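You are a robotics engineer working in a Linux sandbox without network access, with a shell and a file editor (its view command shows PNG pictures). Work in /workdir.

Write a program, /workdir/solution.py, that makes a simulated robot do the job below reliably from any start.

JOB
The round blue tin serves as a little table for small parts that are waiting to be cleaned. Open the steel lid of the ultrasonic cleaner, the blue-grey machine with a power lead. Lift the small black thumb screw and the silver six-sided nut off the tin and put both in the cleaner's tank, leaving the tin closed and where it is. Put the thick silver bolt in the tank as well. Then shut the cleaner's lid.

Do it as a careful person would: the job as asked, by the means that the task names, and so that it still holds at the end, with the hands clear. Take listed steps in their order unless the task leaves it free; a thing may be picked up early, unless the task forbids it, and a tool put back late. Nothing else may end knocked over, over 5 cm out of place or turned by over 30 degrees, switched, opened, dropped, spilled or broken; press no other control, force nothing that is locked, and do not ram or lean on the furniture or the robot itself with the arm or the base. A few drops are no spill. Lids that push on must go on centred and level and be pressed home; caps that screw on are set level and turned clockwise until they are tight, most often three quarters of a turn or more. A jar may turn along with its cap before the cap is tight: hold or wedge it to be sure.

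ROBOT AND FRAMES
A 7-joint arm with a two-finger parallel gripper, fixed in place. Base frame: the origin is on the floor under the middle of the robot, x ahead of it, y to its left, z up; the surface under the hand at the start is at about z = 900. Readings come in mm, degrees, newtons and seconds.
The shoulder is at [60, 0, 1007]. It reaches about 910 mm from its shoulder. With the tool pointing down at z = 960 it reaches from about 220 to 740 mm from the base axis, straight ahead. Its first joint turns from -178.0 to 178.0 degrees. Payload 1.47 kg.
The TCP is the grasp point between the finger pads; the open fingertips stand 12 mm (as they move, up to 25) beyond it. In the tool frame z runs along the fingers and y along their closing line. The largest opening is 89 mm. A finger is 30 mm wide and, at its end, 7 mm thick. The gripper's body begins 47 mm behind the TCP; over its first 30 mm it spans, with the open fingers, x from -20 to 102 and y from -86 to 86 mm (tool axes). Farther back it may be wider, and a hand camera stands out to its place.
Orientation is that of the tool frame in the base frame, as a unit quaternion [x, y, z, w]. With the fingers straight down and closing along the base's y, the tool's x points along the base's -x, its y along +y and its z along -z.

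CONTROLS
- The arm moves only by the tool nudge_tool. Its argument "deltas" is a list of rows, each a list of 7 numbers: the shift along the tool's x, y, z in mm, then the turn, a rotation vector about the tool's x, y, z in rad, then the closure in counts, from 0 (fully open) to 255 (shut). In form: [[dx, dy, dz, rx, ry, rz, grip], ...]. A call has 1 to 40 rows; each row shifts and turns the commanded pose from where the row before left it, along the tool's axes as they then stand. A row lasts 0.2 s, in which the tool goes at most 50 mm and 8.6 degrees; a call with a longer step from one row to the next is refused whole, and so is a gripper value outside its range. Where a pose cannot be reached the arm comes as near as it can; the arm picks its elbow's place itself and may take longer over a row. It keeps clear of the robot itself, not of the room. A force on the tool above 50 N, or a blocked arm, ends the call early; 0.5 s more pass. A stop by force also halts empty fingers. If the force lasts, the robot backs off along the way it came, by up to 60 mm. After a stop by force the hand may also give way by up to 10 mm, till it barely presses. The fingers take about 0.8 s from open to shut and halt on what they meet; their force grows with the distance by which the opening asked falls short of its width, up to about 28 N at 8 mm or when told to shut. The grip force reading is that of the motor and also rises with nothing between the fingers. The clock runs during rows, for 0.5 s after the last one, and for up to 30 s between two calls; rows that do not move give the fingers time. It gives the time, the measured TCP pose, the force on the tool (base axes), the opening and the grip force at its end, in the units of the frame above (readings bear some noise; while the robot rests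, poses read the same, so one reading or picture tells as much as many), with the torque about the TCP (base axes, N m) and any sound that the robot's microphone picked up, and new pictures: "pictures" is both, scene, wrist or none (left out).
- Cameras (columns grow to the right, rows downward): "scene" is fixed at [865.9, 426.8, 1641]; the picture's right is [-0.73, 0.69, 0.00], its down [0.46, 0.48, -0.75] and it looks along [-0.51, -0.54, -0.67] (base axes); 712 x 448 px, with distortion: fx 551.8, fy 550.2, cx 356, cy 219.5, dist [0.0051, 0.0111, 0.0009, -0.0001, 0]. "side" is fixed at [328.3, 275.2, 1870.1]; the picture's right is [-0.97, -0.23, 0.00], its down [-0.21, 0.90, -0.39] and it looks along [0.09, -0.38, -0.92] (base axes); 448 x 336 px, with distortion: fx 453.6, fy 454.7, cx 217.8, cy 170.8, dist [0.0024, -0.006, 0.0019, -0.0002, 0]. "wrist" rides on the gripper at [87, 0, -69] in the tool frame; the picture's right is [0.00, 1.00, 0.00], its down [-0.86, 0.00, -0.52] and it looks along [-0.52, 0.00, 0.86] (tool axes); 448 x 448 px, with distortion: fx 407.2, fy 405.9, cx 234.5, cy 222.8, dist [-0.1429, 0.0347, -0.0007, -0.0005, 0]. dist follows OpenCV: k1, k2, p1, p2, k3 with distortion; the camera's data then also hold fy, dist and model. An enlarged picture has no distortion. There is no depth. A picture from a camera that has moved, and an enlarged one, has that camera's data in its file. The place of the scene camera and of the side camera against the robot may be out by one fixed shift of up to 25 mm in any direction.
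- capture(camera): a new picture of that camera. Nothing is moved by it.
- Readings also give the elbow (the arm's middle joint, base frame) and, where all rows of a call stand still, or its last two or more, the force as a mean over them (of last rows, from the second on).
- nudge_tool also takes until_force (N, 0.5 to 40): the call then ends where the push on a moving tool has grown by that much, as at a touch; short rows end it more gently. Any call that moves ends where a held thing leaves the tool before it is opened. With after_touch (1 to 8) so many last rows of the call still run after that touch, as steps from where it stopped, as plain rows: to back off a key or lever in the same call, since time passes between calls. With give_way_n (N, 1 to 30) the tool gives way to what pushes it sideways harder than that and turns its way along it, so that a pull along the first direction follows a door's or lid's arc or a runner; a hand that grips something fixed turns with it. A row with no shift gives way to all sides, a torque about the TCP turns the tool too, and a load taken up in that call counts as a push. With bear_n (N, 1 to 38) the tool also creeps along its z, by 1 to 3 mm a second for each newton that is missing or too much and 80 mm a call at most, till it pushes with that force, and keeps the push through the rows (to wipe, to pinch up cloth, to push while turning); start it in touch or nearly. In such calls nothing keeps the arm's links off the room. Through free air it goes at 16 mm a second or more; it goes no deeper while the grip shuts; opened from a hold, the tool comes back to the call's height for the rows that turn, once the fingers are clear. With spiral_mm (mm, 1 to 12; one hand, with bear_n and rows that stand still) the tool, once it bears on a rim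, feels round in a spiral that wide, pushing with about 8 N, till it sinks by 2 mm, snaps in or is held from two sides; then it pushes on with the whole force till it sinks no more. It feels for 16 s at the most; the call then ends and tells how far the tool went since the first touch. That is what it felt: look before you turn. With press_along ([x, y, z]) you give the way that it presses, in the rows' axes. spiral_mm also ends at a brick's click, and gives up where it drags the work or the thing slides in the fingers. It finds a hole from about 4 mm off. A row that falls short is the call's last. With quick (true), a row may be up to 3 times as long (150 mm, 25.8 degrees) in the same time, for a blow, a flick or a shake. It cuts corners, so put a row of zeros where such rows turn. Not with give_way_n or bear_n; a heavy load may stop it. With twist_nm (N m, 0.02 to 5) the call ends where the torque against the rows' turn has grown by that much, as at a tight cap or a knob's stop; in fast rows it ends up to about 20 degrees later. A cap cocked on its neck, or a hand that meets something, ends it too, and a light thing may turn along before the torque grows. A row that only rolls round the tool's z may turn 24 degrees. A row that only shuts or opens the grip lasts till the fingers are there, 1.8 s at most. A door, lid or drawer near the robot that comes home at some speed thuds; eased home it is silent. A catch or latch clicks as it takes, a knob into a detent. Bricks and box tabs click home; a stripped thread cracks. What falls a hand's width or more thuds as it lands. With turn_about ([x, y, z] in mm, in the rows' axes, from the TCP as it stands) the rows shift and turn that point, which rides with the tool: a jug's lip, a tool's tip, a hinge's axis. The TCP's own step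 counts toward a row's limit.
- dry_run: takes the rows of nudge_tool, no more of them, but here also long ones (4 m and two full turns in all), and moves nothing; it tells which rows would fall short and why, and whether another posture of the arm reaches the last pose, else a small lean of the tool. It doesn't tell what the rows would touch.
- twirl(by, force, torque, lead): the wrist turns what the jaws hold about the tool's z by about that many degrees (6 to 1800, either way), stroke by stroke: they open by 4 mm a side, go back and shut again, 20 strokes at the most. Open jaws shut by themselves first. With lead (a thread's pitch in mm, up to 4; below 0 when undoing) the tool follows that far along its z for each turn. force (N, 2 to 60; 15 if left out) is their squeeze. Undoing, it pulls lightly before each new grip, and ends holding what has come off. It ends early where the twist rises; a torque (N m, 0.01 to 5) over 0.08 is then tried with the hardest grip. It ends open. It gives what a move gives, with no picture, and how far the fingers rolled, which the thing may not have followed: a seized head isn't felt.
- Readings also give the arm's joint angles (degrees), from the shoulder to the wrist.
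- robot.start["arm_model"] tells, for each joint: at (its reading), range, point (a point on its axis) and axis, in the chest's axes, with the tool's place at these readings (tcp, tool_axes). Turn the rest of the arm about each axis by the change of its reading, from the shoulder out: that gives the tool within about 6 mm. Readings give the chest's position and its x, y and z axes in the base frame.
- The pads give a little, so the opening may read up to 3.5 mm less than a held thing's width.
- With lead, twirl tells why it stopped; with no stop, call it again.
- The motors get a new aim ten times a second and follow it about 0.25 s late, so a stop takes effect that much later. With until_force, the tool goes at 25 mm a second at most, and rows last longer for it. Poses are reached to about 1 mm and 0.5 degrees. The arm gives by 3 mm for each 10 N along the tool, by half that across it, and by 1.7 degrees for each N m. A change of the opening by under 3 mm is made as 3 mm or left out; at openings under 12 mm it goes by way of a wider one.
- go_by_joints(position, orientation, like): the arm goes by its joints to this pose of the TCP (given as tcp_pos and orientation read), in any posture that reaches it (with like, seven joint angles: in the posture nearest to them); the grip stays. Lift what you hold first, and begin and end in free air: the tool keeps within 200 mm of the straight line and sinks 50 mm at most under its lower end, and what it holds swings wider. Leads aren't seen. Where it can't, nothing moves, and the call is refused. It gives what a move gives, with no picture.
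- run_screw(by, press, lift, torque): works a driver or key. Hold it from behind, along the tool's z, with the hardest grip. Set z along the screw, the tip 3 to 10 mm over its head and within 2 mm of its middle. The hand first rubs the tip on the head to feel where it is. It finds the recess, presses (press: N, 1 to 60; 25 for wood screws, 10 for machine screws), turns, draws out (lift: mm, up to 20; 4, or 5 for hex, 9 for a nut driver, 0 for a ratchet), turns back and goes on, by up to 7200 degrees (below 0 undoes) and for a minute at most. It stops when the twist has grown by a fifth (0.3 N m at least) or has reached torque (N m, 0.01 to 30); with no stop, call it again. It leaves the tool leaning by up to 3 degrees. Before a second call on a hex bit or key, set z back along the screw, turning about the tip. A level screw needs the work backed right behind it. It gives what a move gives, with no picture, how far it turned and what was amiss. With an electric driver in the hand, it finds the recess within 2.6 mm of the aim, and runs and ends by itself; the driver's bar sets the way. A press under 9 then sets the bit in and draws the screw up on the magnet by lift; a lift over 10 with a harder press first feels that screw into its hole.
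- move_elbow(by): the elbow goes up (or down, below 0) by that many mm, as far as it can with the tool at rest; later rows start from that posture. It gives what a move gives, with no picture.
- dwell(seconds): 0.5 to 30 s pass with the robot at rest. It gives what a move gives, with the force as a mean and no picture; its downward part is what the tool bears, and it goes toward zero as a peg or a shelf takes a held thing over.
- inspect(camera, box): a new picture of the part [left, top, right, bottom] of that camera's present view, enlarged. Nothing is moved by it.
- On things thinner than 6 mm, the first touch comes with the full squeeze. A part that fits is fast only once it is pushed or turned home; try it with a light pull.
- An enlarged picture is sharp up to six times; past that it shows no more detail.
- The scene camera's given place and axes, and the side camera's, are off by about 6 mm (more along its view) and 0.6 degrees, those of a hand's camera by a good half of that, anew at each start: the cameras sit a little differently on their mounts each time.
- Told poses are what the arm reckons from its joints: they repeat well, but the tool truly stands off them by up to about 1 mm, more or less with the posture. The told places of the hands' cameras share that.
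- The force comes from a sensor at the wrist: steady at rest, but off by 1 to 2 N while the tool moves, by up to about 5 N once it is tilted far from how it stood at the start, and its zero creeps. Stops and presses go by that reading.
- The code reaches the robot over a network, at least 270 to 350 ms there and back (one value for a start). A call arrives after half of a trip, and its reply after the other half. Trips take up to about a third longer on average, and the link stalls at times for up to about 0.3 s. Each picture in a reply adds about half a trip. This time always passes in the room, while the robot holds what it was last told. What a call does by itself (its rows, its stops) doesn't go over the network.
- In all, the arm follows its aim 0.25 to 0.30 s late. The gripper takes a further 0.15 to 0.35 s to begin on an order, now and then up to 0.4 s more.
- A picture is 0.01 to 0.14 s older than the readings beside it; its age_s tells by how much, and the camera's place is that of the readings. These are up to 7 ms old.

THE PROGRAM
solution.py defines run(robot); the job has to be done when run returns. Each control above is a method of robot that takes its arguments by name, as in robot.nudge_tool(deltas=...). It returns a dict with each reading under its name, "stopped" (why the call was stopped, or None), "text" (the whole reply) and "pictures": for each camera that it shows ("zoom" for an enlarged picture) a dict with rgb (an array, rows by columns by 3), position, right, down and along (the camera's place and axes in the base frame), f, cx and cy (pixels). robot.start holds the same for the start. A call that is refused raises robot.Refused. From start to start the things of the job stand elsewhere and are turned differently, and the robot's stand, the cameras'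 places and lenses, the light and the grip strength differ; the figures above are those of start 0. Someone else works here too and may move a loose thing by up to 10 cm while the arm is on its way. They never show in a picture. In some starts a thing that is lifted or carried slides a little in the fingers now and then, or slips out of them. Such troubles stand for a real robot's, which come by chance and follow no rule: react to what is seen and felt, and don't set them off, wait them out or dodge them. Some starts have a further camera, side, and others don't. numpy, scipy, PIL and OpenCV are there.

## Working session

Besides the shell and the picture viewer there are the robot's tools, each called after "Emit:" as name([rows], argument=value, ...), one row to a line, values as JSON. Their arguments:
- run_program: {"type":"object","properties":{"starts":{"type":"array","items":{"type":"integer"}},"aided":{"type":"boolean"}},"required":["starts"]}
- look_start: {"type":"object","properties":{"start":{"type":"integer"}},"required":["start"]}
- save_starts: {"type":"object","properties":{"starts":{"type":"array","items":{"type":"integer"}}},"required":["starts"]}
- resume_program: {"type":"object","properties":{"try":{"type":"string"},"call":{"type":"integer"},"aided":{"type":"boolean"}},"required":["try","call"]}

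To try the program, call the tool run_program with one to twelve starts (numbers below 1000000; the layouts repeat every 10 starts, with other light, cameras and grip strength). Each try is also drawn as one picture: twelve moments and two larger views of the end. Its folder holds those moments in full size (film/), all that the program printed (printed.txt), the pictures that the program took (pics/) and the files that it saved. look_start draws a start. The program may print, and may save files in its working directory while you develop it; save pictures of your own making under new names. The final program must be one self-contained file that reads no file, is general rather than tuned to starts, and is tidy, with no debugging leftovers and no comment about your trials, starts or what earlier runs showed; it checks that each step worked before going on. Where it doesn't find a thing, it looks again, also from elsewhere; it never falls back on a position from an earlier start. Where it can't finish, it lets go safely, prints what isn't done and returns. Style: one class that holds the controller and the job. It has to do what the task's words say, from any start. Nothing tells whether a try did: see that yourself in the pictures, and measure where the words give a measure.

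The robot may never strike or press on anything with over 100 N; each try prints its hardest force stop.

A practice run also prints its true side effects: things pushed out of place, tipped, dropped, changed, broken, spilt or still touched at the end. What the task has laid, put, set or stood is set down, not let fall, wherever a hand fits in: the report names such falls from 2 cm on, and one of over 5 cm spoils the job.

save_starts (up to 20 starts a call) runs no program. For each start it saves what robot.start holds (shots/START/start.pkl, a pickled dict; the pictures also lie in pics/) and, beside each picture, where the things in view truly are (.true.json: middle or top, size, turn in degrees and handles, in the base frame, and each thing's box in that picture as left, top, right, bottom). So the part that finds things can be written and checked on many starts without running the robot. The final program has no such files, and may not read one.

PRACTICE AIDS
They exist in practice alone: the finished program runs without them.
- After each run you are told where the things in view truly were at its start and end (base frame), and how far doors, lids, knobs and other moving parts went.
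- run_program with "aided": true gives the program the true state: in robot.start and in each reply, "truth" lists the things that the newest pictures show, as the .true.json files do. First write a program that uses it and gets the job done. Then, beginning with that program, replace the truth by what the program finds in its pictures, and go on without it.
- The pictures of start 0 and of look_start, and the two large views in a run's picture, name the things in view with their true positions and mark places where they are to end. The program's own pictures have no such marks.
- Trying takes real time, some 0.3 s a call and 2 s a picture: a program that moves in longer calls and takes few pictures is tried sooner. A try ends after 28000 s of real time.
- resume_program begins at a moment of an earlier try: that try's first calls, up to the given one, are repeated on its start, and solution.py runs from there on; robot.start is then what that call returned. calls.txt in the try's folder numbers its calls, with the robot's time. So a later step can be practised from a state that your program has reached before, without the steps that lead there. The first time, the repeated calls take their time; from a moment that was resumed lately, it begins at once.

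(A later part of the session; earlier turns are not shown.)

```bash
cd /workdir && cat dev/job.py dev/tail.py
```

```text
    # ------------------------------------------------------------------ the lid

    def knob_pose(self, lid_angle, back=0.0):
        """The tool at the knob. It turns less than the lid does: the knob swivels between the pads."""
        axes = attitude(self.heading, 0.3 * lid_angle - 10)
        return self.on_cleaner(KNOB + 1.0 * UP, lid_angle) - (FINGER_REACH - 8 + back) * axes[:, 2], axes

    def holds_knob(self):
        return abs(self.reading["opening"] - 2 * KNOB_RADIUS) < 4

    def swing_lid(self, goal):
        """Take the knob, carry it along its arc to the angle `goal`, let go and back off."""
        self.set_jaws(50.0)
        if not self.travel(*self.knob_pose(self.lid_angle, back=HOVER)):
            return
        if self.go_straight(*self.knob_pose(self.lid_angle), step=5.0, until_force=6):
            self.set_jaws(SHUT)
        if self.holds_knob():
            angles = np.linspace(self.lid_angle, goal, int(abs(goal - self.lid_angle) / 2.5) + 2)[1:]
            self.follow([self.knob_pose(angle) for angle in angles], until_force=25)
            if goal == 0 and self.holds_knob():
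                self.go_straight(self.tcp - 5 * UP, step=1.0, until_force=4)
            self.lid_angle = min(np.arange(0.0, 101), key=lambda a: np.linalg.norm(self.knob_pose(a)[0] - self.tcp))
        self.set_jaws(50.0)
        self.go_straight(self.tcp - HOVER * self.axes[:, 2], step=15.0)

    def bring_lid(self, goal, tolerance):
        """Swing the lid to an angle and check by sight that it stays there."""
        for _ in range(4):
            self.swing_lid(goal)
            self.lid_angle = self.measure_lid()
            if abs(self.lid_angle - goal) <= tolerance:
                self.lid_angle = goal
                return
        raise RuntimeError(f"the lid stands at {self.lid_angle:.0f} degrees")

    def open_lid(self):
        self.bring_lid(LID_OPEN, 6.0)
        self.empty_tank = self.view_tank()

    def shut_lid(self):
        self.bring_lid(0.0, 3.0)

    # ------------------------------------------------------------------ the parts

    def plan_grasp(self, part):
        """The most upright pose that has the fingertips down either side of the part, and the grip that it uses."""
        outwards = self.azimuth(part.place)
        options = []
        for way, lean, towards in product(part.grips, range(0, 41, 4), range(0, 360, 30)):
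            swing = abs(wrap(way.heading - outwards))
            if (lean or not towards) and swing < 150:
                roll = abs(lean * np.sin(np.radians(towards)))
                options.append((way.cost + lean + roll + swing / 8, way, lean, way.heading + towards))
        for _, way, lean, towards in sorted(options, key=lambda option: option[0]):
            axes = attitude(way.heading, lean, towards)
            (slope, roll, drop), opening = axes[2], way.width + way.play
            tip_height = 15 * abs(slope) + (opening / 2 + 7) * abs(roll)
            above_tips = part.height - tip_height - LIFT_OFF
            across = np.clip(min(above_tips - 3, 0) / slope, -10, 10) if abs(slope) > 0.05 else 0.0
            depth = (above_tips - across * slope) / -drop
            place = part.place - axes @ [across, 0, FINGER_REACH - depth] - LIFT_OFF * UP
            if depth > 0.8 and self.hand_fits(part, place, axes, opening):
                return place, axes, way
        raise RuntimeError(f"the hand cannot get at the {part.name}")

    def hand_fits(self, part, place, axes, opening):
        """True if the hand can come down to a pose by a part without meeting the cleaner or the part's neighbours."""
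        hand = place + self.hand_outline(opening) @ axes.T
        for top, radius in part.obstacles:
            gaps = np.maximum(np.linalg.norm((hand - top)[:, :2], axis=1) - radius, hand[:, 2] - top[2])
            if top[2] > part.support + 1 and gaps.min() < 2:
                return False
        lowest = 10 if part.support > self.hinge[2] + 2 * RIM[2] else 0
        return all(self.clearance(place + up * UP, axes, opening) > 7 for up in (lowest, HOVER / 2, HOVER))

    def holds_part(self):
        return self.taken_from is not None and self.reading["opening"] > 3.0

    def pick(self, part, slack):
        """Lift a part from where it was just seen, if the fingertips get within `slack` of its support."""
        place, axes, way = self.plan_grasp(part)
        self.set_jaws(way.width + way.play)
        if not self.travel(place + HOVER * UP, axes, until_force=12):
            return False
        self.centre_elbow()
        touch = self.feel_down(place, axes, early=6)
        if touch < slack:
            self.go_straight(self.tcp + LIFT_OFF * UP if touch > -8 else place, axes)
            if 3 < self.set_jaws(SHUT) < way.width + 5:
                self.taken_from = place, axes
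            else:
                self.set_jaws(way.width + way.play)
        self.draw_back(place + HOVER * UP, axes)
        return self.holds_part()

    def set_down(self, place, axes, hover, slack):
        """Carry the held part above a place, lower it till it rests within `slack` of that, let go and draw back."""
        if self.travel(place + hover * UP, axes) and self.holds_part():
            if self.feel_down(place, axes, early=12) < slack:
                self.set_jaws(self.reading["opening"] + 10)
                self.taken_from = None
            self.draw_back(place + hover * UP, axes)

    def put_back(self):
        """Return whatever is still in the fingers to where it came from."""
        if self.holds_part():
            self.set_down(*self.taken_from, HOVER, np.inf)

    def tank_pose(self, name):
        """The tool at a place on the tank's floor that is clear of the other parts."""
        wish, half = {SCREW: ((20, -24), (15, 20, 1)), NUT: ((20, 42), (15, 20, 1)), BOLT: ((0, 8), (31, 17, 1))}[name]

        def merit(spot):
            gap = box_distance(self.tank_content, (spot - half, spot + half)).min(initial=4.0)
            return gap - np.linalg.norm(spot[:2] - wish) / 100

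        spot = max(np.array(list(product((0,) if name == BOLT else (-4, 8, 20), range(-42, 43, 6), [0]))), key=merit)
        axes = attitude(self.heading, np.sign(spot[1]) * max(abs(spot[1]) - 24, 0), self.heading + 90)
        return self.on_cleaner(TANK_FLOOR + spot) - FINGER_REACH * axes[:, 2], axes

    def put_in_tank(self, name):
        for attempt in range(8):
            if not self.pick(self.find_part(name), slack=4 + 2 * attempt):
                self.taken_from = None
                continue
            self.set_down(*self.tank_pose(name), hover=90, slack=35)
            self.put_back()
            if self.holds_part():
                raise RuntimeError(f"the {name} cannot be set down")
            if self.taken_from is not None:
                self.last_seen[name], self.taken_from = self.tcp, None
            if self.arrived(name):
                return
        raise RuntimeError(f"the {name} did not get into the tank")

    # ------------------------------------------------------------------ the job

    def work(self):
        steps = [("find the cleaner", self.locate_cleaner),
                 ("open the lid", self.open_lid),
                 ("find the tin", self.locate_tin),
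                 *[(f"put the {name} in the tank", lambda name=name: self.put_in_tank(name))
                   for name in (SCREW, NUT, BOLT)],
                 ("shut the lid", self.shut_lid)]
        for index, (_, step) in enumerate(steps):
            try:
                step()
            except (RuntimeError, self.robot.Refused) as trouble:
                print(f"Stopped: {trouble}. Not done: {', '.join(title for title, _ in steps[index:])}.")
                self.put_back()
                return

def run(robot):
    CleanerJob(robot).work()
```

```bash
cd /workdir && cat dev/motion.py dev/parts.py
```

```text
class CleanerJob:
    """Drives the arm, reads the cameras and does the job step by step."""

    def __init__(self, robot):
        self.robot = robot
        self.reading = robot.start
        self.opening_asked = FULL_OPENING
        self.bench_z = BENCH_Z
        self.hinge = self.cleaner_axes = self.heading = None
        self.lid_angle = 0.0
        self.tin = None
        self.last_seen = {}
        self.taken_from = None
        self.mount_error = np.zeros(3)
        self.empty_tank = None
        self.tank_content = np.zeros((0, 3))
        self.measure_arm(robot.start["arm_model"], np.array(robot.start["chest position"]))
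        wrist = robot.start["pictures"]["wrist"]
        self.camera_offset = self.axes.T @ (wrist["position"] - self.tcp)

    # ------------------------------------------------------------------ arm model and clearance

    def measure_arm(self, model, chest):
        """Take the link sizes from the robot's own description."""
        point, axis = np.array(model["point"]), np.array(model["axis"])
        self.shoulder = chest + point[1]
        self.upper_arm = np.linalg.norm(point[3] - point[1])
        self.forearm = np.linalg.norm(point[4] - point[3])
        self.forearm_bend = np.degrees(np.arccos(unit(point[4] - point[3]) @ unit(axis[4])))
        hand = np.array(model["tcp"]) - point[5]
        self.hand_length = hand @ axis[6]
        self.wrist_offset = np.linalg.norm(hand - self.hand_length * axis[6])

    def azimuth(self, place):
        return bearing(place - self.shoulder)

    def radius(self, place):
        return np.linalg.norm((place - self.shoulder)[:2])

    def arm_shape(self, place, axes):
        """Spheres round the arm with its elbow up, and the reach that is left to spare."""
        z = axes[:, 2]
        knee = place - self.hand_length * z
        along = level(self.azimuth(knee))
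        for _ in range(3):
            wrist = knee - self.wrist_offset * unit(along - (along @ z) * z)
            span = np.linalg.norm(wrist - self.shoulder)
            right = unit(np.cross(wrist - self.shoulder, UP))
            cosine = (self.upper_arm ** 2 + span ** 2 - self.forearm ** 2) / (2 * self.upper_arm * span)
            rise = turn(right, np.degrees(np.arccos(np.clip(cosine, -1, 1))))
            elbow = self.shoulder + self.upper_arm * rise @ unit(wrist - self.shoulder)
            along = turn(right, -self.forearm_bend) @ unit(wrist - elbow)
        spheres = [self.shoulder + f * (elbow - self.shoulder) for f in (0.5, 0.75)]
        spheres += [elbow + side * right for side in (-70, -35, 0, 40, 80, 115)]
        spheres += [wrist - back * along + side * right for back in range(0, 281, 40) for side in (0, 60)]
        spheres += [knee, knee + 45 * z]
        return np.array(spheres), self.upper_arm + self.forearm - span

    @staticmethod
    def hand_outline(opening):
        """Points on the outside of the fingers, the gripper's body and the camera, in the tool frame."""
        z = np.arange(FINGER_REACH, -170, -12.0)
        stages = [-170, -135, -90, -62, -36, -10, FINGER_REACH]
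        half = opening / 2
        back = np.interp(z, stages, [-42, -57, -57, -27, -18, -15, -15])
        front = np.interp(z, stages, [42, 40, 33, 27, 18, 15, 15])
        width = np.interp(z, stages, [55, 52, 55, 56 + half / 2, half + 33, half + 12, half + 7])
        rings = [np.column_stack([back + f * (front - back), s * width, z])
                 for f, s in product((0, 0.5, 1), (-1, -0.5, 0, 0.5, 1))]
        return np.vstack(rings + [list(product((70, 90, 108), (-16, 16), (-50, -75, -95)))])

    def gap_to_cleaner(self, points):
        """Distance of each point from the cleaner, with its lid as it stands."""
        local = (points - self.hinge) @ self.cleaner_axes
        on_lid = local @ turn([0, -1, 0], self.lid_angle)
        return np.min([box_distance(local, BODY_BOX), box_distance(local, KEY_BOX),
                       box_distance(on_lid, LID_BOX), box_distance(on_lid, KNOB_BOX)], axis=0)

    def clearance(self, place, axes, opening):
        """Least distance of hand and arm from the cleaner; negative if they meet it or cannot reach."""
        spheres, spare = self.arm_shape(place, axes)
        if spare < 8:
            return spare - 100
        if self.hinge is None:
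            return np.inf
        hand = place + self.hand_outline(opening) @ axes.T
        return min(self.gap_to_cleaner(hand).min(), self.gap_to_cleaner(spheres).min() - 55)

    def on_cleaner(self, local, lid_angle=0.0):
        """Base-frame place of points given in the cleaner's frame, swung with the lid by `lid_angle`."""
        return self.hinge + np.asarray(local, float) @ (self.cleaner_axes @ turn([0, -1, 0], lid_angle)).T

    # ------------------------------------------------------------------ moving

    @property
    def tcp(self):
        return np.array(self.reading["tcp_pos"], float)

    @property
    def axes(self):
        return Rotation.from_quat(self.reading["orientation"]).as_matrix()

    @staticmethod
    def closure(opening):
        """Gripper counts for an opening."""
        return float(np.interp(opening, [0.0, 11.9, 36.8, 71.9, FULL_OPENING], [255, 220, 150, 50, 0]))

    def follow(self, poses, **options):
        """Send one row for each (place, axes). True if nothing stopped the move."""
        place, axes, rows = self.tcp, self.axes, []
        for next_place, next_axes in poses:
            spin = Rotation.from_matrix(axes.T @ next_axes).as_rotvec()
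            rows.append([*(axes.T @ (next_place - place)).tolist(), *spin.tolist(), self.closure(self.opening_asked)])
            place, axes = next_place, next_axes
        for first in range(0, len(rows), 40):
            self.reading = self.robot.nudge_tool(deltas=rows[first:first + 40], **options)
            if self.reading["stopped"]:
                return False
        return True

    def between(self, start, end, share):
        """The pose part way between two; the camera side swings round by the front, off the wrist's stops."""
        parts = []
        for place, axes in (start, end):
            swing = np.cross(-UP, axes[:, 2])
            tilt = swing / np.sinc(np.arcsin(np.linalg.norm(swing)) / np.pi)
            heading = bearing(Rotation.from_rotvec(-tilt).apply(axes[:, 0]))
            parts.append(np.r_[place, tilt, wrap(heading - self.azimuth(place))])
        mix = parts[0] + share * (parts[1] - parts[0])
        return mix[:3], Rotation.from_rotvec(mix[3:6]).as_matrix() @ attitude(self.azimuth(mix[:3]) + mix[6])

    def line(self, start, end, step):
        """Poses along a straight line, at most `step` and a row's turn apart."""
        marks = [self.between(start, end, share) for share in np.linspace(0, 1, 5)]
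        spin = 4 * max(Rotation.from_matrix(a[1].T @ b[1]).magnitude() for a, b in zip(marks, marks[1:]))
        count = int(max(np.linalg.norm(end[0] - start[0]) / step, np.degrees(spin) / 6.5)) + 1
        return [self.between(start, end, (i + 1) / count) for i in range(count)]

    def go_straight(self, place, axes=None, step=25.0, **options):
        end = (place, self.axes if axes is None else axes)
        return self.follow(self.line((self.tcp, self.axes), end, step), **options)

    def route(self, place, axes):
        """The lowest way to a pose that keeps hand and arm well clear of the cleaner, or None."""
        start, end = (self.tcp, self.axes), (place, axes)
        opening = max(self.opening_asked, self.reading["opening"])
        room = min(self.clearance(*start, opening), self.clearance(*end, opening)) - 2
        for margin, height, shares in product((min(room, 20), min(room, 5)), (0, 175, 230, 290, 350),
                                              ((0.6, 1), (0.3, 1), (0, 0.4), (0, 0.7), (0, 1), (0.3, 0.7))):
            vias = [self.between(start, end, share) for share in shares]
            vias = [(np.r_[p[:2], max(p[2], self.bench_z + height)], a) for p, a in vias]
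            stops = [start, *vias, end]
            poses = [pose for a, b in zip(stops, stops[1:]) for pose in self.line(a, b, 30.0)]
            if all(self.clearance(*pose, opening) >= margin for pose in poses):
                return poses
        return None

    def travel(self, place, axes, **options):
        """Go to a pose through free air. True if the tool arrived."""
        poses = self.route(place, axes)
        return poses is not None and self.follow(poses, **options) and np.linalg.norm(self.tcp - place) < 8

    def unwind(self, place, axes):
        """Go by the joints to a pose above the work, with the elbow up and the wrist far from its stops."""
        azimuth = self.azimuth(place - self.hand_length * axes[:, 2])
        like = [azimuth, 0, 0, 80, 0, 90, wrap(azimuth - bearing(axes[:, 0]))]
        try:
            self.reading = self.robot.go_by_joints(position=place.tolist(), like=[float(a) for a in like],
                                                   orientation=Rotation.from_matrix(axes).as_quat().tolist())
        except self.robot.Refused:
            return False
        return not self.reading["stopped"]

    def centre_elbow(self):
        """The elbow lags behind sideways moves; bring it back in line so that it stays clear of the open lid."""
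        sideways = level(self.azimuth(self.tcp - self.hand_length * self.axes[:, 2]) + 90)
        if abs((self.reading["elbow"] - self.shoulder) @ sideways) > 25:
            self.unwind(self.tcp, self.axes)

    def set_jaws(self, opening):
        """Open or shut the fingers and return the opening that they reach."""
        self.opening_asked = opening
        self.reading = self.robot.nudge_tool(deltas=[[0.0] * 6 + [self.closure(opening)]] * 2)
        return self.reading["opening"]

    def feel_down(self, place, axes, early):
        """Lower the tool until it touches, slowly from `early` above `place`. Returns how far above that it stops."""
        if self.go_straight(place + early * UP, axes, step=5.0, until_force=5):
            self.go_straight(place - 12 * UP, axes, step=1.5, until_force=3)
        return self.tcp[2] - place[2]

    def draw_back(self, place, axes):
        """Go straight up to a pose, also if a part leaves the fingers on the way."""
        if not self.go_straight(place, axes, step=10.0):
            self.go_straight(place, axes, step=10.0)

    def view_pose(self, target, distances, headings=(0, 30, -30, 60, -60, 90, -90), leans=(22, 32, 15, 44)):
        """A pose with the wrist camera straight above `target`: the first one that is clear and within reach."""
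        for distance, offset, lean in product(distances, headings, leans):
            axes = attitude(self.azimuth(target) + offset, lean)
            place = target + distance * UP - axes @ self.camera_offset
            if self.clearance(place, axes, FULL_OPENING) > 25:
                return place, axes
        return None

    def move_over(self, target, distances, **options):
        """Bring the wrist camera above a target and take the fingers out of its view. True if that worked."""
        pose = self.view_pose(target, distances, **options)
        if pose is None or not self.travel(*pose):
            return False
        if self.opening_asked != FULL_OPENING:
            self.set_jaws(FULL_OPENING)
        return True


def find_tin(picture, middle, half):
    """The middle of the tin's top: a disc much bluer than all round it."""
    view = plan_view(picture, middle, half, 1.5)
    blue = view.colours[..., 2] - view.colours[..., 0]
    step = ring_mean(view, blue, 0.6 * TIN_RADIUS, TIN_RADIUS) - ring_mean(view, blue, TIN_RADIUS + 1, TIN_RADIUS + 14)
    cells = peaks(view, step, 0.45, 30)
    return view.places[cells[0]] if cells else None


def spot_parts(name, picture, middle, half):
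    """Places that are worth a closer look for a part, the most likely first."""
    view = plan_view(picture, middle, half, 1.5)
    length = 75 if name == BOLT else 36
    value = view.colours.max(axis=-1)
    bright, dark = excess(view, view.colours.min(axis=-1), length), excess(view, -value, length)
    clutter = np.float32(value < np.percentile(value[view.shown], 75) - 0.8)
    if name == BOLT:
        marked = np.minimum(bright + dark, 0.25)
        score = np.max([3 * bar_mean(view, marked - clutter, heading, 54, 9) - 2 * bar_mean(view, marked, heading, 80, 26)
                        for heading in range(0, 180, 10)], axis=0)
    else:
        marked = np.minimum(dark, 0.7) if name == SCREW else np.minimum(bright, 0.4)
        score = ring_mean(view, marked, 0, 8) - ring_mean(view, bright + dark, 16, 24)
    score -= 0.5 * ring_mean(view, clutter, 16, 26)
    return [view.places[cell] for cell in peaks(view, score, 0.02, 25)]


def grip(heading, width, play, cost=0.0):
    """A way to take a part: the hand's heading, the part's width between the fingers and the room left round it."""
    return SimpleNamespace(heading=heading, width=width, play=play, cost=cost)


def sighting(place, height, grips):
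    """A part as seen: where it is to be gripped, how high that is above its support, and the ways to take it."""
    return SimpleNamespace(place=place, height=height, grips=grips)


def measure_screw(picture, middle):
    """The thumb screw: a small black thing on its own, round from above, or with its shank out if it lies."""
    view = plan_view(picture, middle, 50, 0.5)
    value = view.colours.max(axis=-1)
    blue = view.colours[..., 2] - view.colours[..., 0]
    black = excess(view, -value, 36) + excess(view, -blue, 36) > 0.52
    black = ndimage.binary_fill_holes(ndimage.binary_closing(black, iterations=3))
    labels, count = ndimage.label(ndimage.binary_opening(black, iterations=3) & view.shown)
    for label in range(1, count + 1):
        blob = labels == label
        depth, gap = (ndimage.distance_transform_edt(mask) * view.pitch for mask in (blob, ~blob))
        alone = np.mean(value[(gap > 2) & (gap < 4)] > np.percentile(value[blob], 25) + 0.25) > 0.93
        places = view.places[blob]
        core = depth > 0.8 * depth.max()
        head = view.places[core].mean(axis=0)
        spread = np.linalg.norm(places - head, axis=1)
        if alone and 110 < len(places) * view.pitch ** 2 < 330 and 4 < depth.max() < 10 and spread.max() < 26:
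            if spread.max() < 13:
                collar, rim = (round_about(view, value, np.argwhere(core).mean(axis=0), r).mean() for r in (4, 6.5))
                height = 5 if collar > rim + 0.4 else 22
                return sighting(head, height, [grip(heading, 16.5, 13) for heading in range(0, 360, 15)])
            shank = bearing(places[spread > 12].mean(axis=0) - head)
            return sighting(head, 7, [grip(shank + angle, 16.5, 13) for angle in (0, 180)])
    return None


def measure_nut(picture, middle):
    """The nut: a bright ring round a hole, or one bright flat with nothing near it if it stands on edge."""
    view = plan_view(picture, middle, 50, 0.4)
    white = view.colours.min(axis=-1)
    face, hole, outside = (ring_mean(view, white, *radii) for radii in ((4.8, 7.5), (0, 3.5), (9.8, 12)))
    for cell in peaks(view, 2 * face - hole - outside, 0.4, 10):
        if np.mean(round_about(view, white, cell, 6) > round_about(view, white, cell, 11) + 0.05) > 0.8 \
                and face[cell] > hole[cell] + 0.2:
            corners = np.abs(round_about(view, white, cell, 8.6) - round_about(view, white, cell, 10.5))
            corner = -np.degrees(np.angle(np.fft.fft(corners)[6])) / 6
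            grips = [grip(corner + angle, 16, 13, cost=2 * abs(wrap(angle, 60))) for angle in range(0, 360, 10)]
            return sighting(view.places[cell], 4, grips)
    for cell in peaks(view, hole - outside, 0.25, 10):
        around = [np.ptp(round_about(view, view.colours[..., c], cell, 13)) for c in range(3)]
        if max(around) < 0.3 and round_about(view, white, cell, 7).max() < hole[cell] - 0.2:
            return sighting(view.places[cell], 8, [grip(heading, 18, 12) for heading in range(0, 360, 15)])
    return None


def measure_bolt(picture, middle):
    """The bolt: a long band that ripples with the pitch of its thread, and the bright flat of the head at one end."""
    fine = plan_view(picture, middle, 56, 0.25)
    grey = fine.colours.mean(axis=-1)
    grey -= cv2.GaussianBlur(grey, (0, 0), THREAD_PITCH / 2 / fine.pitch)
    view = plan_view(picture, middle, 56, 0.5)
    bands = []
    for heading in range(0, 180, 10):
        phase = np.float32(2 * np.pi / THREAD_PITCH * (fine.places - middle) @ level(heading))
        waves = [cv2.GaussianBlur(grey * wave(phase), (0, 0), 1.0 / fine.pitch)[::2, ::2] for wave in (np.cos, np.sin)]
        ripple = cv2.morphologyEx(np.hypot(*waves), cv2.MORPH_OPEN, bar_kernel(view, heading, 12, view.pitch))
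        bands.append((bar_mean(view, ripple, heading, 44, 5), ripple))
    score, ripple = max(bands, key=lambda band: band[0].max())
    labels, _ = ndimage.label(ripple > 0.45 * score.max())
    places = view.places[labels == max(labels.flat[score.argmax()], 1)]
    if score.max() < 0.007 or len(places) < 100:
        return None
    centre = places.mean(axis=0)
    along = np.linalg.svd(places - centre, full_matrices=False)[2][0]
    ends = np.percentile((places - centre) @ along, [0.5, 99.5])
    if not 43 < np.ptp(ends) < 60:
        return None
    shank = centre + ends.mean() * along
    flats = colours_at(picture, shank + np.outer([-29, 29], along), 3.0).min(axis=-1)
    along *= np.sign(flats[1] - flats[0])
    return sighting(shank + 4 * along, 6.7, [grip(bearing(along) + angle, 10, 12) for angle in (0, 180)])


MEASURE = {SCREW: measure_screw, NUT: measure_nut, BOLT: measure_bolt}
```

```bash
cd /workdir && cat dev/vision.py dev/see.py dev/dbg.py dev/stress.py dev/summ.sh
```

```text
    # ------------------------------------------------------------------ looking

    def corrected(self, picture):
        return {**picture, "position": picture["position"] + camera_axes(picture) @ self.mount_error}

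    def look(self):
        return self.corrected(self.robot.capture(camera="wrist")["pictures"]["wrist"])

    def enlarge(self, picture, target, half):
        """An enlarged view of what lies within `half` of a target in the wrist picture just taken."""
        size = half * picture["f"] / ((target - picture["position"]) @ picture["along"])
        middle = np.array(project(picture, target))
        box = np.clip([middle - size, middle + size], 0, picture["rgb"].shape[1::-1])
        reply = self.robot.inspect(camera="wrist", box=box.round().astype(int).ravel().tolist())
        return self.corrected(reply["pictures"]["zoom"])

    def below(self, picture, height):
        """The point straight under the camera, at a height above the bench."""
        return np.r_[picture["position"][:2], self.bench_z + height]

    def survey(self, centre):
        """Pictures from high above a place, then from wider and wider rings round it."""
        visited = []
        for spread, count in ((0, 1), (230, 6), (440, 12)):
            for angle in np.arange(count) * 360 / count:
                wanted = centre + spread * level(self.heading - angle)
                station = self.shoulder + np.clip(self.radius(wanted), 320, 700) * level(self.azimuth(wanted))
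                station[2] = self.bench_z
                behind = (station - self.hinge) @ level(self.heading) < 0
                if behind or any(np.linalg.norm(station - other) < 110 for other in visited):
                    continue
                if self.move_over(station, (420, 380), leans=(28, 36, 44)):
                    visited.append(station)
                    yield self.look()

    def locate_cleaner(self):
        """Look from above at whatever seems to be the cleaner in the first pictures, then all along the bench."""
        ahead = np.array([400, 0, self.bench_z + HINGE_HEIGHT + KNOB[2]])
        guesses = [guess for picture in self.robot.start["pictures"].values()
                   for guess in spot_cleaners(picture, ahead, 560) if 250 < self.radius(guess[1]) < 700]
        knobs = [knob for _, knob, _ in sorted(guesses, key=lambda guess: -guess[0])[:5]]
        for knob in knobs + [turn(UP, angle) @ (ahead + [120, 0, 0]) for angle in (0, 30, -30, 60, -60)]:
            pose = self.view_pose(knob, CLOSE_VIEW)
            if pose is not None and self.unwind(*pose):
                found = spot_cleaners(self.look(), knob, 200)
                if found and found[0][0] > 0.27 and self.measure_cleaner(*found[0][1:]):
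                    return
        raise RuntimeError("the cleaner is nowhere to be seen")

    def measure_cleaner(self, knob, heading):
        """Fix the cleaner's pose, and with it how the wrist camera sits on its mount. True if that worked.

        An error of the mount turns with the hand while the knob stays put, so views at three headings part the two.
        """
        top, views = knob + KNOB_TOP - KNOB, []
        for offset in (-80, 80, 0):
            if not self.move_over(top, CLOSE_VIEW, headings=(offset, 0.7 * offset)):
                return False
            picture = self.look()
            views.append((picture, find_knob(self.enlarge(picture, top, 45), top)))
        if any(seen is None for _, seen in views):
            return False
        terms = np.vstack([np.c_[np.eye(2), -camera_axes(picture)[:2, :2]] for picture, _ in views])
        solution, misfit = np.linalg.lstsq(terms, np.concatenate([seen[:2] for _, seen in views]), rcond=None)[:2]

        picture, seen = views[-1]
        trials = np.array(list(product((-1, 0, 1), (-1, 0, 1), np.arange(-15, 16, 1.5), np.arange(-4, 4, 0.2))))
        axes = Rotation.from_euler("z", heading + trials[:, 3], degrees=True).as_matrix()
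        best = lid_contrast(picture, seen + trials[:, :3] - axes @ KNOB_TOP, axes, 1.2).sum(axis=1).argmax()
        if misfit[0] > 4:
            return False
        camera_high = np.clip(trials[best, 2], -7, 7)
        self.mount_error = np.r_[solution[2:], 0] - camera_high * UP @ camera_axes(picture)
        self.bench_z += trials[best, 2] - camera_high
        self.heading, self.cleaner_axes = heading + trials[best, 3], axes[best]
        self.hinge = np.r_[solution[:2], self.bench_z + HINGE_HEIGHT + KNOB_TOP[2]] - self.cleaner_axes @ KNOB_TOP
        return True

    def measure_lid(self):
        """The angle at which the lid's outline fits best, near the angle at which it was let go if it fits there."""
        if not self.move_over(self.on_cleaner([80, 0, 0]), (340, 300)):
            raise RuntimeError("the camera cannot get above the lid")
        angles = np.arange(-4.0, 105, 0.5)
        axes = np.array([self.cleaner_axes @ turn([0, -1, 0], angle) for angle in angles])
        sides = lid_contrast(self.look(), np.tile(self.hinge, (len(angles), 1)), axes, 1.5)[:, :3]
        score = np.maximum(sides + 0.1, 0.01).prod(axis=1) ** (1 / 3)
        return max(angles[(score + 0.3 * (np.abs(angles - self.lid_angle) < 12)).argmax()], 0.0)

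    def view_tank(self):
        if not self.move_over(self.on_cleaner(TANK_FLOOR), (350, 380)):
            raise RuntimeError("the camera cannot get above the tank")
        return self.look()

    def covered(self, picture, middle, half):
        """The square millimetres of a level patch of the cleaner on which something lies, as offsets from `middle`."""
        middle = self.on_cleaner(middle)
        before, now = (plan_view(shot, middle, half, 1.0, self.cleaner_axes) for shot in (self.empty_tank, picture))
        edges = ndimage.gaussian_gradient_magnitude((now.colours - before.colours).mean(axis=-1), 1.0)
        blobs = ndimage.binary_fill_holes(ndimage.binary_closing(edges > 0.045, iterations=2))
        return (now.places[ndimage.binary_opening(blobs, iterations=3)] - middle) @ self.cleaner_axes

    def arrived(self, name):
        """Look into the tank. True if one more part lies there; one that lies on the rim is noted for the next try."""
        picture = self.view_tank()
        before, self.tank_content = self.tank_content, self.covered(picture, TANK_FLOOR, TANK_HALF - 4)
        on_top = self.covered(picture, RIM, RIM_HALF - 3)
        on_rim = on_top[np.any(np.abs(on_top[:, :2]) > TANK_HALF + 8, axis=1)]
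        if len(on_rim) > 70:
            self.last_seen[name] = self.on_cleaner(RIM + np.median(on_rim, axis=0))
        return len(self.tank_content) > len(before) + 150

    def locate_tin(self):
        ahead = np.array([400, 0, self.bench_z + TIN_HEIGHT])
        guesses = (find_tin(picture, ahead, 600) for picture in self.robot.start["pictures"].values())
        guess = next((tin for tin in guesses if tin is not None), self.on_cleaner([300, 0, 0]))
        for picture in self.survey(guess):
            self.tin = find_tin(picture, self.below(picture, TIN_HEIGHT), 260)
            if self.tin is not None:
                return
        raise RuntimeError("the tin is nowhere to be seen")

    def support(self, place):
        """The height of what a part at this place rests on: the tank's floor, the rim, the tin or the bench."""
        offset = np.abs((place - self.on_cleaner(RIM)) @ self.cleaner_axes)[:2]
        if np.all(offset < RIM_HALF):
            return self.on_cleaner(TANK_FLOOR if np.all(offset < TANK_HALF - 4) else RIM)[2]
        return self.tin[2] if np.linalg.norm((place - self.tin)[:2]) < TIN_RADIUS else self.bench_z

    def in_plain_view(self, picture, place):
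        """True if a picture shows a place and the cleaner is not in the way."""
        return shows(picture, place) and self.gap_to_cleaner(np.linspace(place, picture["position"], 100)).min() > 3

    def likely_places(self, name):
        """Where a part was last seen or ought to be, then whatever a search round that place turns up."""
        expected = self.last_seen.get(name, self.tin)
        if name in self.last_seen or name != BOLT:
            yield expected
        for picture in self.survey(expected):
            guesses = spot_parts(name, picture, self.below(picture, 8), 280)
            guesses = [guess for guess in guesses if self.in_plain_view(picture, guess)][:5]
            parts = [MEASURE[name](self.enlarge(picture, guess, 62), guess) for guess in guesses]
            yield from (part.place for part in parts if part is not None)

    def sight_part(self, name, place):
        """Bring the camera straight above a part and measure it and what is next to it; None if it is not there."""
        for _ in range(4):
            place = np.r_[place[:2], self.support(place) + 10]
            if not self.move_over(place, CLOSE_VIEW):
                return None
            picture = self.look()
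            tin = find_tin(picture, self.below(picture, TIN_HEIGHT), 120)
            self.tin = self.tin if tin is None else tin
            closeup = self.enlarge(picture, place, 62)
            part = MEASURE[name](closeup, place)
            if part is None or not self.in_plain_view(picture, part.place):
                return None
            if np.linalg.norm(part.place - place) < 8:
                part.name, part.support = name, self.support(part.place)
                part.place[2] = part.support + part.height
                others = [MEASURE[other](closeup, place) for other in (SCREW, NUT) if other != name]
                part.obstacles = [(np.r_[other.place[:2], self.support(other.place) + other.height + 4], 10)
                                  for other in others if other is not None] + [(self.tin, TIN_RADIUS)]
                return part
            place = part.place
        return None

    def find_part(self, name):
        for place in self.likely_places(name):
            part = self.sight_part(name, place)
            if part is not None:
                self.last_seen[name] = part.place
                return part
        raise RuntimeError(f"the {name} is nowhere to be seen")



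# ---------------------------------------------------------------------- reading pictures

def camera_axes(picture):
    return np.column_stack([picture["right"], picture["down"], picture["along"]])


def project(picture, points):
    """Columns and rows at which a picture shows base-frame points."""
    local = (points - picture["position"]) @ camera_axes(picture)
    x, y = np.moveaxis(local[..., :2] / np.maximum(local[..., 2:], 1.0), -1, 0)
    k1, k2, _, _, k3 = picture.get("dist", np.zeros(5))
    square = np.minimum(x * x + y * y, 1.5)
    gain = 1 + square * (k1 + square * (k2 + square * k3))
    return picture["cx"] + picture["f"] * gain * x, picture["cy"] + picture.get("fy", picture["f"]) * gain * y


def shows(picture, points):
    columns, rows = project(picture, points)
    height, width = picture["rgb"].shape[:2]
    return (columns >= 0) & (columns <= width - 1) & (rows >= 0) & (rows <= height - 1)


def colours_at(picture, points, detail):
    """Log of red, green and blue at base-frame points, smoothed so that `detail` is the finest that remains."""
    distance = np.linalg.norm(points.reshape(-1, 3).mean(axis=0) - picture["position"])
    blur = max(0.5 * detail * picture["f"] / distance, 0.4)
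    image = np.log(cv2.GaussianBlur(np.float32(picture["rgb"]), (0, 0), blur) + 12)
    where = project(picture, points)[::-1]
    return np.stack([ndimage.map_coordinates(image[..., c], where, order=1, mode="nearest") for c in range(3)], -1)


def plan_view(picture, middle, half, pitch, axes=np.eye(3)):
    """The picture redrawn on the level plane through `middle`: each cell's place and colour."""
    x, y = (np.arange(-int(h / pitch), int(h / pitch) + 1) * pitch for h in np.broadcast_to(half, 2))
    places = middle + np.stack(np.broadcast_arrays(x[None, :], y[:, None], 0.0), -1) @ axes.T
    return SimpleNamespace(places=places, colours=colours_at(picture, places, pitch), pitch=pitch,
                           shown=shows(picture, places), eye=picture["position"])


def ring_mean(view, image, inner, outer):
    """Round each cell, the mean of an image between two radii."""
    steps = np.arange(-int(outer / view.pitch), int(outer / view.pitch) + 1) * view.pitch
    radius = np.hypot(*np.meshgrid(steps, steps))
    kernel = np.float32((radius >= inner) & (radius <= outer))
    return cv2.filter2D(image, -1, kernel / kernel.sum(), borderType=cv2.BORDER_REPLICATE)


def peaks(view, score, floor, apart):
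    """Cells where a score is highest for `apart` around and above `floor`, the best first."""
    top = (score == ndimage.maximum_filter(score, int(2 * apart / view.pitch) + 1)) & (score > floor) & view.shown
    return sorted(zip(*np.nonzero(top)), key=lambda cell: -score[cell])


def bar_kernel(view, heading, length, width):
    """The cells covered by a bar at this heading."""
    reach = int(np.hypot(length, width) / 2 / view.pitch)
    x, y = np.meshgrid(*[np.arange(-reach, reach + 1) * view.pitch] * 2)
    cosine, sine, _ = level(heading)
    return np.uint8((np.abs(x * cosine + y * sine) <= length / 2) & (np.abs(y * cosine - x * sine) <= width / 2))


def bar_mean(view, image, heading, length, width):
    kernel = np.float32(bar_kernel(view, heading, length, width))
    return cv2.filter2D(image, -1, kernel / kernel.sum(), borderType=cv2.BORDER_REPLICATE)


def excess(view, image, length):
    """How much an image rises over its background; whatever runs straight for `length` counts as background."""
    lines = [bar_kernel(view, heading, length, view.pitch) for heading in range(0, 180, 10)]
    opened = [cv2.morphologyEx(image, cv2.MORPH_OPEN, line, borderType=cv2.BORDER_REPLICATE) for line in lines]
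    return image - np.max(opened, axis=0)


def round_about(view, image, cell, radius, count=72):
    """An image's values on a circle round a cell."""
    offsets = np.array([level(angle)[1::-1] for angle in np.arange(count) * 360 / count]) * radius / view.pitch
    return ndimage.map_coordinates(image, (cell + offsets).T, order=1, mode="nearest")


# ---------------------------------------------------------------------- finding things

def lid_contrast(picture, hinges, axes, gap):
    """For each supposed pose of the lid, the step in colour across its right, front, left and back edge."""
    back, front, half, top = LID_OUTLINE
    corners = np.array([[back, -half, top], [front, -half, top], [front, half, top], [back, half, top]])
    edges = np.roll(corners, -1, axis=0) - corners
    outline = corners[:, None] + np.linspace(0.08, 0.92, 14)[:, None] * edges[:, None]
    outwards = gap * np.array([unit(np.cross(edge, UP)) for edge in edges])[:, None]
    local = np.stack([outline - 3 * outwards, outline - outwards, outline + outwards])
    points = hinges[:, None, None, None] + np.einsum("nij,abcj->nabci", axes, local)
    deep, inner, outer = np.moveaxis(colours_at(picture, points, gap) @ GREY_AND_BLUE, 1, 0)
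    step = np.linalg.norm(outer - inner, axis=-1) - np.linalg.norm(inner - deep, axis=-1)
    return (np.clip(step, -0.6, 0.6) * shows(picture, points[:, 2])).mean(axis=-1)


def spot_cleaners(picture, middle, half):
    """Dark knobs with the lid's outline round them, as (score, knob, heading), the best first."""
    view = plan_view(picture, middle - 4 * UP, half, 2.0)
    grey = view.colours.mean(axis=-1)
    darkness = ring_mean(view, grey, 15, 19) - ring_mean(view, grey, 0, 9)
    shifts = np.array(list(product((-5, 0, 5), (-5, 0, 5), (4,))))
    headings = np.arange(0.0, 360, 4)
    axes = np.tile([turn(UP, heading) for heading in headings], (len(shifts), 1, 1))
    bare = np.array([[[x, y, LID_OUTLINE[3]] for y in (-78, -55, -32, 32, 55, 78)] for x in range(20, 120, 24)])
    found = []
    for cell in peaks(view, darkness, 0.25, 20)[:30]:
        knobs = np.repeat(view.places[cell] + shifts, len(headings), axis=0)
        sides = lid_contrast(picture, knobs - axes @ KNOB, axes, 5.0)
        face = colours_at(picture, knobs[:, None, None] + np.einsum("nij,abj->nabi", axes, bare - KNOB), 6.0)
        clutter = sum(np.abs(np.diff(face @ GREY_AND_BLUE, axis=axis)).mean(axis=(1, 2, 3)) for axis in (1, 2))
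        score = np.maximum(sides + 0.1, 0.01).prod(axis=1) ** 0.25 - clutter
        found.append((score.max(), knobs[score.argmax()], headings[score.argmax() % len(headings)]))
    return sorted(found, key=lambda guess: -guess[0])


def find_knob(picture, near):
    """The middle of the knob's top, seen from above."""
    view = plan_view(picture, near, 35, 0.3)
    grey = view.colours.mean(axis=-1)
    step = (ring_mean(view, grey, KNOB_RADIUS + 0.3, KNOB_RADIUS + 2)
            - ring_mean(view, grey, KNOB_RADIUS - 2, KNOB_RADIUS - 0.3))
    cells = peaks(view, step, 0.35, 10)
    return view.places[cells[0]] if cells else None


import pickle, time, traceback
_log = open('log.txt', 'a')
def _fmt(v):
    if isinstance(v, np.ndarray): return str(np.round(v, 1).tolist()) if v.size <= 3 else 'z%s' % np.round(v[:, 2], 2).tolist() if v.shape == (3, 3) else 'arr'
    if isinstance(v, (float, np.floating)): return '%.1f' % v
    if isinstance(v, tuple): return '(' + ' '.join(map(_fmt, v)) + ')'
    if isinstance(v, dict): return 'pic'
    if isinstance(v, SimpleNamespace):
        if hasattr(v, 'grips'): return '<%s h%s n%d hd%.0f obs%d>' % (_fmt(v.place), v.height, len(v.grips), v.grips[0].heading, len(getattr(v, 'obstacles', [])))
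        return '<hd %.0f>' % v.heading if hasattr(v, 'heading') else 'ns'
    return str(v)
def _wrap(name):
    f = getattr(CleanerJob, name)
    def g(self, *a, **k):
        out = f(self, *a, **k); r = self.reading
        if name == 'follow':
            if r['stopped'] and not (k.get('until_force', 99) <= 5 and 'force' in r['stopped']): print('  STOP', k, r['time'], r['tcp_pos'], r['text'][:500].replace('\n', ' | '), file=_log, flush=True)
            elif k.get('until_force') == 25: print('  arc end F', r['contact_force'], r['opening'], file=_log, flush=True)
            if 'leant' in r['text']: print('  LEANT', r['text'][:300], file=_log, flush=True)
            return out
        if name == 'travel' and out: return out
        if name == 'set_jaws' and a[0] != SHUT: return out
        if name in ('look', 'enlarge'):
            self.n = getattr(self, 'n', 0) + 1
            pickle.dump(dict(pic=out, args=a[1:], hinge=self.hinge, axes=self.cleaner_axes, lid=self.lid_angle), open('%03d_%s.pkl' % (self.n, name), 'wb')); return out
        extra = ''
        if name == 'measure_cleaner' and out: extra = 'hinge %s hd %.1f mount %s bench %.1f' % (_fmt(self.hinge), self.heading, _fmt(self.mount_error), self.bench_z)
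        if name == 'arrived': extra = 'area %d' % len(self.tank_content)
        if name == 'locate_tin': extra = _fmt(self.tin)
        if name == 'swing_lid': extra = 'felt %.0f' % self.lid_angle
        if name == 'unwind': extra = str(np.round(r['joint angles']).astype(int).tolist())
        print('%.0f' % r['time'], '#%d' % getattr(self, 'n', 0), name, *map(_fmt, a), '->', _fmt(out), extra, file=_log, flush=True)
        return out
    setattr(CleanerJob, name, g)
for _n in 'follow travel unwind set_jaws feel_down look enlarge measure_cleaner measure_lid arrived locate_tin sight_part plan_grasp pick swing_lid tank_pose'.split(): _wrap(_n)


KEY = {SCREW: 'small thumb screw', NUT: 'nut', BOLT: 'bolt'}
class Stress(CleanerJob):
    drops = 0
    def where(self, name):
        for cam in ('scene', 'side', 'wrist'):
            try: rep = self.robot.capture(camera=cam)
            except self.robot.Refused: continue
            for t in rep.get('truth', []):
                if t['name'] == KEY[name]:
                    c = np.array(t['centre'], float)
                    return '%s r%.0f tilt %s yaw %.0f' % (np.round((c - self.hinge) @ self.cleaner_axes).astype(int).tolist(), self.radius(c), t['tilt'], wrap(t['yaw'] - self.heading, 180))
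        return 'unseen'
    def set_down(self, place, axes, hover, slack):
        if self.drops > 0 and slack < 100:
            self.drops -= 1
            poses = self.route(place + hover * UP, axes)
            marks = np.cumsum([0] + [np.linalg.norm(a[0] - b[0]) for a, b in zip(poses, poses[1:])])
            cut = int(np.searchsorted(marks, self.rng.uniform(0, 0.92) * marks[-1])) + 1
            self.follow(poses[:max(cut - 1, 1)])
            self.opening_asked = self.reading['opening'] + 5
            self.follow([poses[min(cut - 1, len(poses) - 1)]] * 3); self.set_jaws(SHUT)
            self.dropped = np.round((self.tcp - self.hinge) @ self.cleaner_axes).astype(int).tolist()
            return
        super().set_down(place, axes, hover, slack)
    def arrived(self, name):
        ok = super().arrived(name)
        if self.dropped: print('DROP', name[-5:], self.dropped, '->', self.where(name), 'IN' if ok else '', file=_log, flush=True)
        self.dropped = None
        return ok
    def work(self):
        self.rng = np.random.default_rng(int(self.robot.start['pictures']['scene']['rgb'].sum())); self.dropped = None
        self.locate_cleaner(); self.open_lid(); self.locate_tin()
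        for name in (SCREW, NUT, BOLT):
            self.drops = 2
            try: self.put_in_tank(name); print('RESULT ok', name, self.where(name), file=_log, flush=True)
            except RuntimeError as e: print('RESULT FAIL', e, self.where(name), file=_log, flush=True)
def run(robot): Stress(robot).work()
#!/bin/sh
for d in "$@"; do echo "== $d $(cat $d/printed.txt | head -5 | cut -c1-200)"; python3 - $d <<'P'
import sys,re
out=[]
for l in open(sys.argv[1]+'/log.txt'):
    l=l.rstrip()
    if re.search(r'STOP|LEANT|-> False|sight_part.*-> None|travel',l): out.append('\n   '+l[:260]+'\n')
    elif 'measure_cleaner' in l: out.append(l[l.index('mount'):])
    elif 'measure_lid' in l: out.append('lid'+l.split('->')[1].rstrip())
    elif 'feel_down' in l: out.append('t'+l.split('->')[1].strip())
    elif 'set_jaws' in l: out.append('w'+l.split('->')[1].strip())
    elif 'arrived' in l: out.append('A'+l.split()[-1]+' |')
    elif 'arc end' in l: out.append('F'+l[l.index('['):l.index(']')+1].replace(' ',''))
print('  ',' '.join(out),l.split()[1])
P
done
```

```bash
cd /workdir && ls runs | tail -30; grep -E "DROP|RESULT|LEANT" runs/012_*/log.txt | cut -c1-170; cat dev/geo.py dev/t_plan.py
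```

```text
007_start4
007_start7
007_start9
008_start14
008_start4
008_start9
009_start0
009_start1
009_start12
009_start19
009_start3
009_start5
009_start6
009_start8
010_start20
010_start24
010_start28
011_start21
011_start22
011_start23
011_start25
011_start26
011_start27
011_start29
012_start0
012_start1
012_start3
012_start4
012_start5
012_start8
runs/012_start0/log.txt:DROP screw [252, -28, 11] -> [211, -66, -124] r477 tilt 74 yaw -74 
runs/012_start0/log.txt:DROP screw [110, -32, 45] -> [86, -42, -61] r354 tilt 90 yaw -74 IN
runs/012_start0/log.txt:RESULT ok thumb screw [86, -42, -61] r354 tilt 90 yaw -74
runs/012_start0/log.txt:DROP nut [276, 12, 0] -> [287, 13, -126] r559 tilt 0 yaw 86 
runs/012_start0/log.txt:RESULT FAIL the hand cannot get at the nut [287, 13, -126] r559 tilt 0 yaw 86
runs/012_start0/log.txt:DROP bolt [214, -41, 35] -> [183, -46, -124] r450 tilt 120 yaw -8 
runs/012_start0/log.txt:DROP bolt [139, -26, 46] -> [242, 23, -124] r516 tilt 119 yaw -66 
runs/012_start0/log.txt:RESULT ok bolt [68, 7, -63] r342 tilt 119 yaw 4
runs/012_start1/log.txt:DROP screw [134, -26, 45] -> [144, -123, -124] r486 tilt 74 yaw -27 
runs/012_start1/log.txt:RESULT FAIL the hand cannot get at the thumb screw [144, -123, -124] r486 tilt 74 yaw -27
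runs/012_start1/log.txt:DROP nut [257, 16, 12] -> [229, 17, -126] r606 tilt 0 yaw 19 
runs/012_start1/log.txt:DROP nut [207, 20, 1] -> [206, 24, -126] r587 tilt 0 yaw 23 
runs/012_start1/log.txt:RESULT ok nut [97, 44, -65] r500 tilt 0 yaw -1
runs/012_start1/log.txt:DROP bolt [83, -16, 46] -> [91, 19, -64] r482 tilt 172 yaw -74 IN
runs/012_start1/log.txt:RESULT ok bolt [91, 19, -64] r482 tilt 172 yaw -74
runs/012_start3/log.txt:DROP screw [158, -26, 45] -> [163, -88, -122] r497 tilt 90 yaw 26 
runs/012_start3/log.txt:RESULT FAIL the hand cannot get at the thumb screw [163, -88, -122] r497 tilt 90 yaw 26
runs/012_start3/log.txt:DROP nut [136, 30, 44] -> [657, -323, -126] r1015 tilt 0 yaw -41 
runs/012_start3/log.txt:RESULT FAIL the nut is nowhere to be seen [657, -323, -126] r1015 tilt 0 yaw -41
runs/012_start3/log.txt:DROP bolt [199, 46, 27] -> [195, 38, -123] r548 tilt 60 yaw 74 
runs/012_start3/log.txt:RESULT FAIL the bolt did not get into the tank [194, 38, -123] r547 tilt 60 yaw 78
runs/012_start4/log.txt:DROP screw [135, -25, 46] -> [440, 69, -124] r745 tilt 74 yaw -62 
runs/012_start4/log.txt:RESULT FAIL the hand cannot get at the thumb screw [440, 69, -124] r745 tilt 74 yaw -62
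runs/012_start4/log.txt:DROP nut [205, 20, 36] -> [188, 61, -126] r508 tilt 0 yaw -88 
runs/012_start4/log.txt:DROP nut [186, 61, 45] -> [193, 67, -126] r516 tilt 180 yaw 78 
runs/012_start4/log.txt:RESULT ok nut [99, 47, -65] r423 tilt 180 yaw 68
runs/012_start4/log.txt:DROP bolt [336, -134, -13] -> [294, -137, -121] r562 tilt 0 yaw 44 
runs/012_start4/log.txt:DROP bolt [216, -88, 6] -> [271, -73, -121] r546 tilt 0 yaw 34 
runs/012_start4/log.txt:RESULT ok bolt [67, 5, -60] r375 tilt 0 yaw -1
runs/012_start5/log.txt:DROP screw [275, -28, 2] -> [227, -73, -122] r612 tilt 90 yaw -33 
runs/012_start5/log.txt:DROP screw [199, -57, 22] -> [215, 51, -124] r619 tilt 74 yaw -31 
runs/012_start5/log.txt:RESULT ok thumb screw [96, -22, -61] r487 tilt 90 yaw 89
runs/012_start5/log.txt:DROP nut [160, 27, 45] -> [185, 18, -122] r582 tilt 90 yaw 0 
runs/012_start5/log.txt:DROP nut [186, 17, 45] -> [255, 20, -126] r651 tilt 0 yaw 82 
runs/012_start5/log.txt:RESULT ok nut [87, 44, -65] r495 tilt 0 yaw 60
runs/012_start5/log.txt:DROP bolt [140, -121, 45] -> [50, -152, -119] r436 tilt 117 yaw -80 
runs/012_start5/log.txt:DROP bolt [55, -100, 101] -> [193, -334, -124] r619 tilt 119 yaw -1 
runs/012_start5/log.txt:RESULT FAIL the bolt did not get into the tank [193, -334, -124] r619 tilt 119 yaw -1
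import pickle,numpy as np,cv2
np.set_printoptions(precision=1, suppress=True, linewidth=160)
def K(pic): return np.array([[pic['f'],0,pic['cx']],[0,pic.get('fy',pic['f']),pic['cy']],[0,0,1]])
def D(pic): return np.array(pic.get('dist',np.zeros(5)),float)
def proj(pic,P):
    d=np.atleast_2d(P)-pic['position']
    c=np.stack([d@pic['right'],d@pic['down'],d@pic['along']],1)
    return cv2.projectPoints(c,np.zeros(3),np.zeros(3),K(pic),D(pic))[0].reshape(-1,2)
def ray(pic,uv):
    n=cv2.undistortPoints(np.array(uv,float).reshape(-1,1,2),K(pic),D(pic)).reshape(-1,2)
    return n[:,:1]*pic['right']+n[:,1:]*pic['down']+pic['along']
def onz(pic,uv,z):
    r=ray(pic,uv); return pic['position']+r*((z-pic['position'][2])/r[:,2:3])
def tri(obs):
    A=np.zeros((3,3));b=np.zeros(3)
    for pic,uv in obs:
        r=ray(pic,uv)[0]; r/=np.linalg.norm(r); M=np.eye(3)-np.outer(r,r); A+=M; b+=M@pic['position']
    return np.linalg.solve(A,b)
def L(f): return pickle.load(open(f,'rb'))['pic']
import json,glob as _g
def truth(s):
    out={}
    for f in _g.glob(f'/workdir/shots/{s}/pics/000_*.true.json'):
        for t in json.load(open(f))['things']: out[t['name']]=t
    return out
def start(s): return pickle.load(open(f'/workdir/shots/{s}/start.pkl','rb'))
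import sys; sys.path.insert(0,'dev')
exec(open('solution.py').read())
from geo import truth,start
import time
for s in range(10):
    st=start(s); tr=truth(s); j=CleanerJob(SimpleNamespace(start=st))
    lid=tr['cleaner lid']; j.hinge=np.array(lid['pivot']); j.heading=bearing(lid['axis'])+90; j.cleaner_axes=turn(UP,j.heading); j.lid_angle=98
    j.tin=np.r_[tr['paste wax tin']['centre'][:2],923.]; out=[]
    for name,key,h in ((SCREW,'small thumb screw',22),(NUT,'nut',4),(BOLT,'bolt',6.7)):
        t=tr[key]; c=np.array(t['centre'],float); sup=j.support(c); c[2]=sup+h
        g={SCREW:[grip(a,16.5,13) for a in range(0,360,15)],NUT:[grip(t['yaw']+a,16,13,2*abs(wrap(a,60))) for a in range(0,360,10)],BOLT:[grip(t['yaw']+a,10,12) for a in (0,180)]}[name]
        p=sighting(c,h,g); p.name=name; p.support=sup; p.obstacles=[(j.tin,TIN_RADIUS)]+([(np.r_[tr['nut']['centre'][:2],931],10)] if name==SCREW else [])
        t0=time.time()
        try:
            pl,ax,w=j.plan_grasp(p); vp=j.view_pose(np.r_[c[:2],sup+10],CLOSE_VIEW)
            out.append('%s r%.0f lean %.0f roll %.0f sw %.0f c%.0f view %.0f %.1fs'%(name[-3:],j.radius(c),np.degrees(np.arccos(-ax[2,2])),np.degrees(np.arcsin(ax[2,1])),wrap(w.heading-j.azimuth(c)),w.cost,(vp[0]+vp[1]@j.camera_offset)[2]-sup-10,time.time()-t0))
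        except RuntimeError as e: out.append(str(e))
    print(s,' | '.join(out))
```

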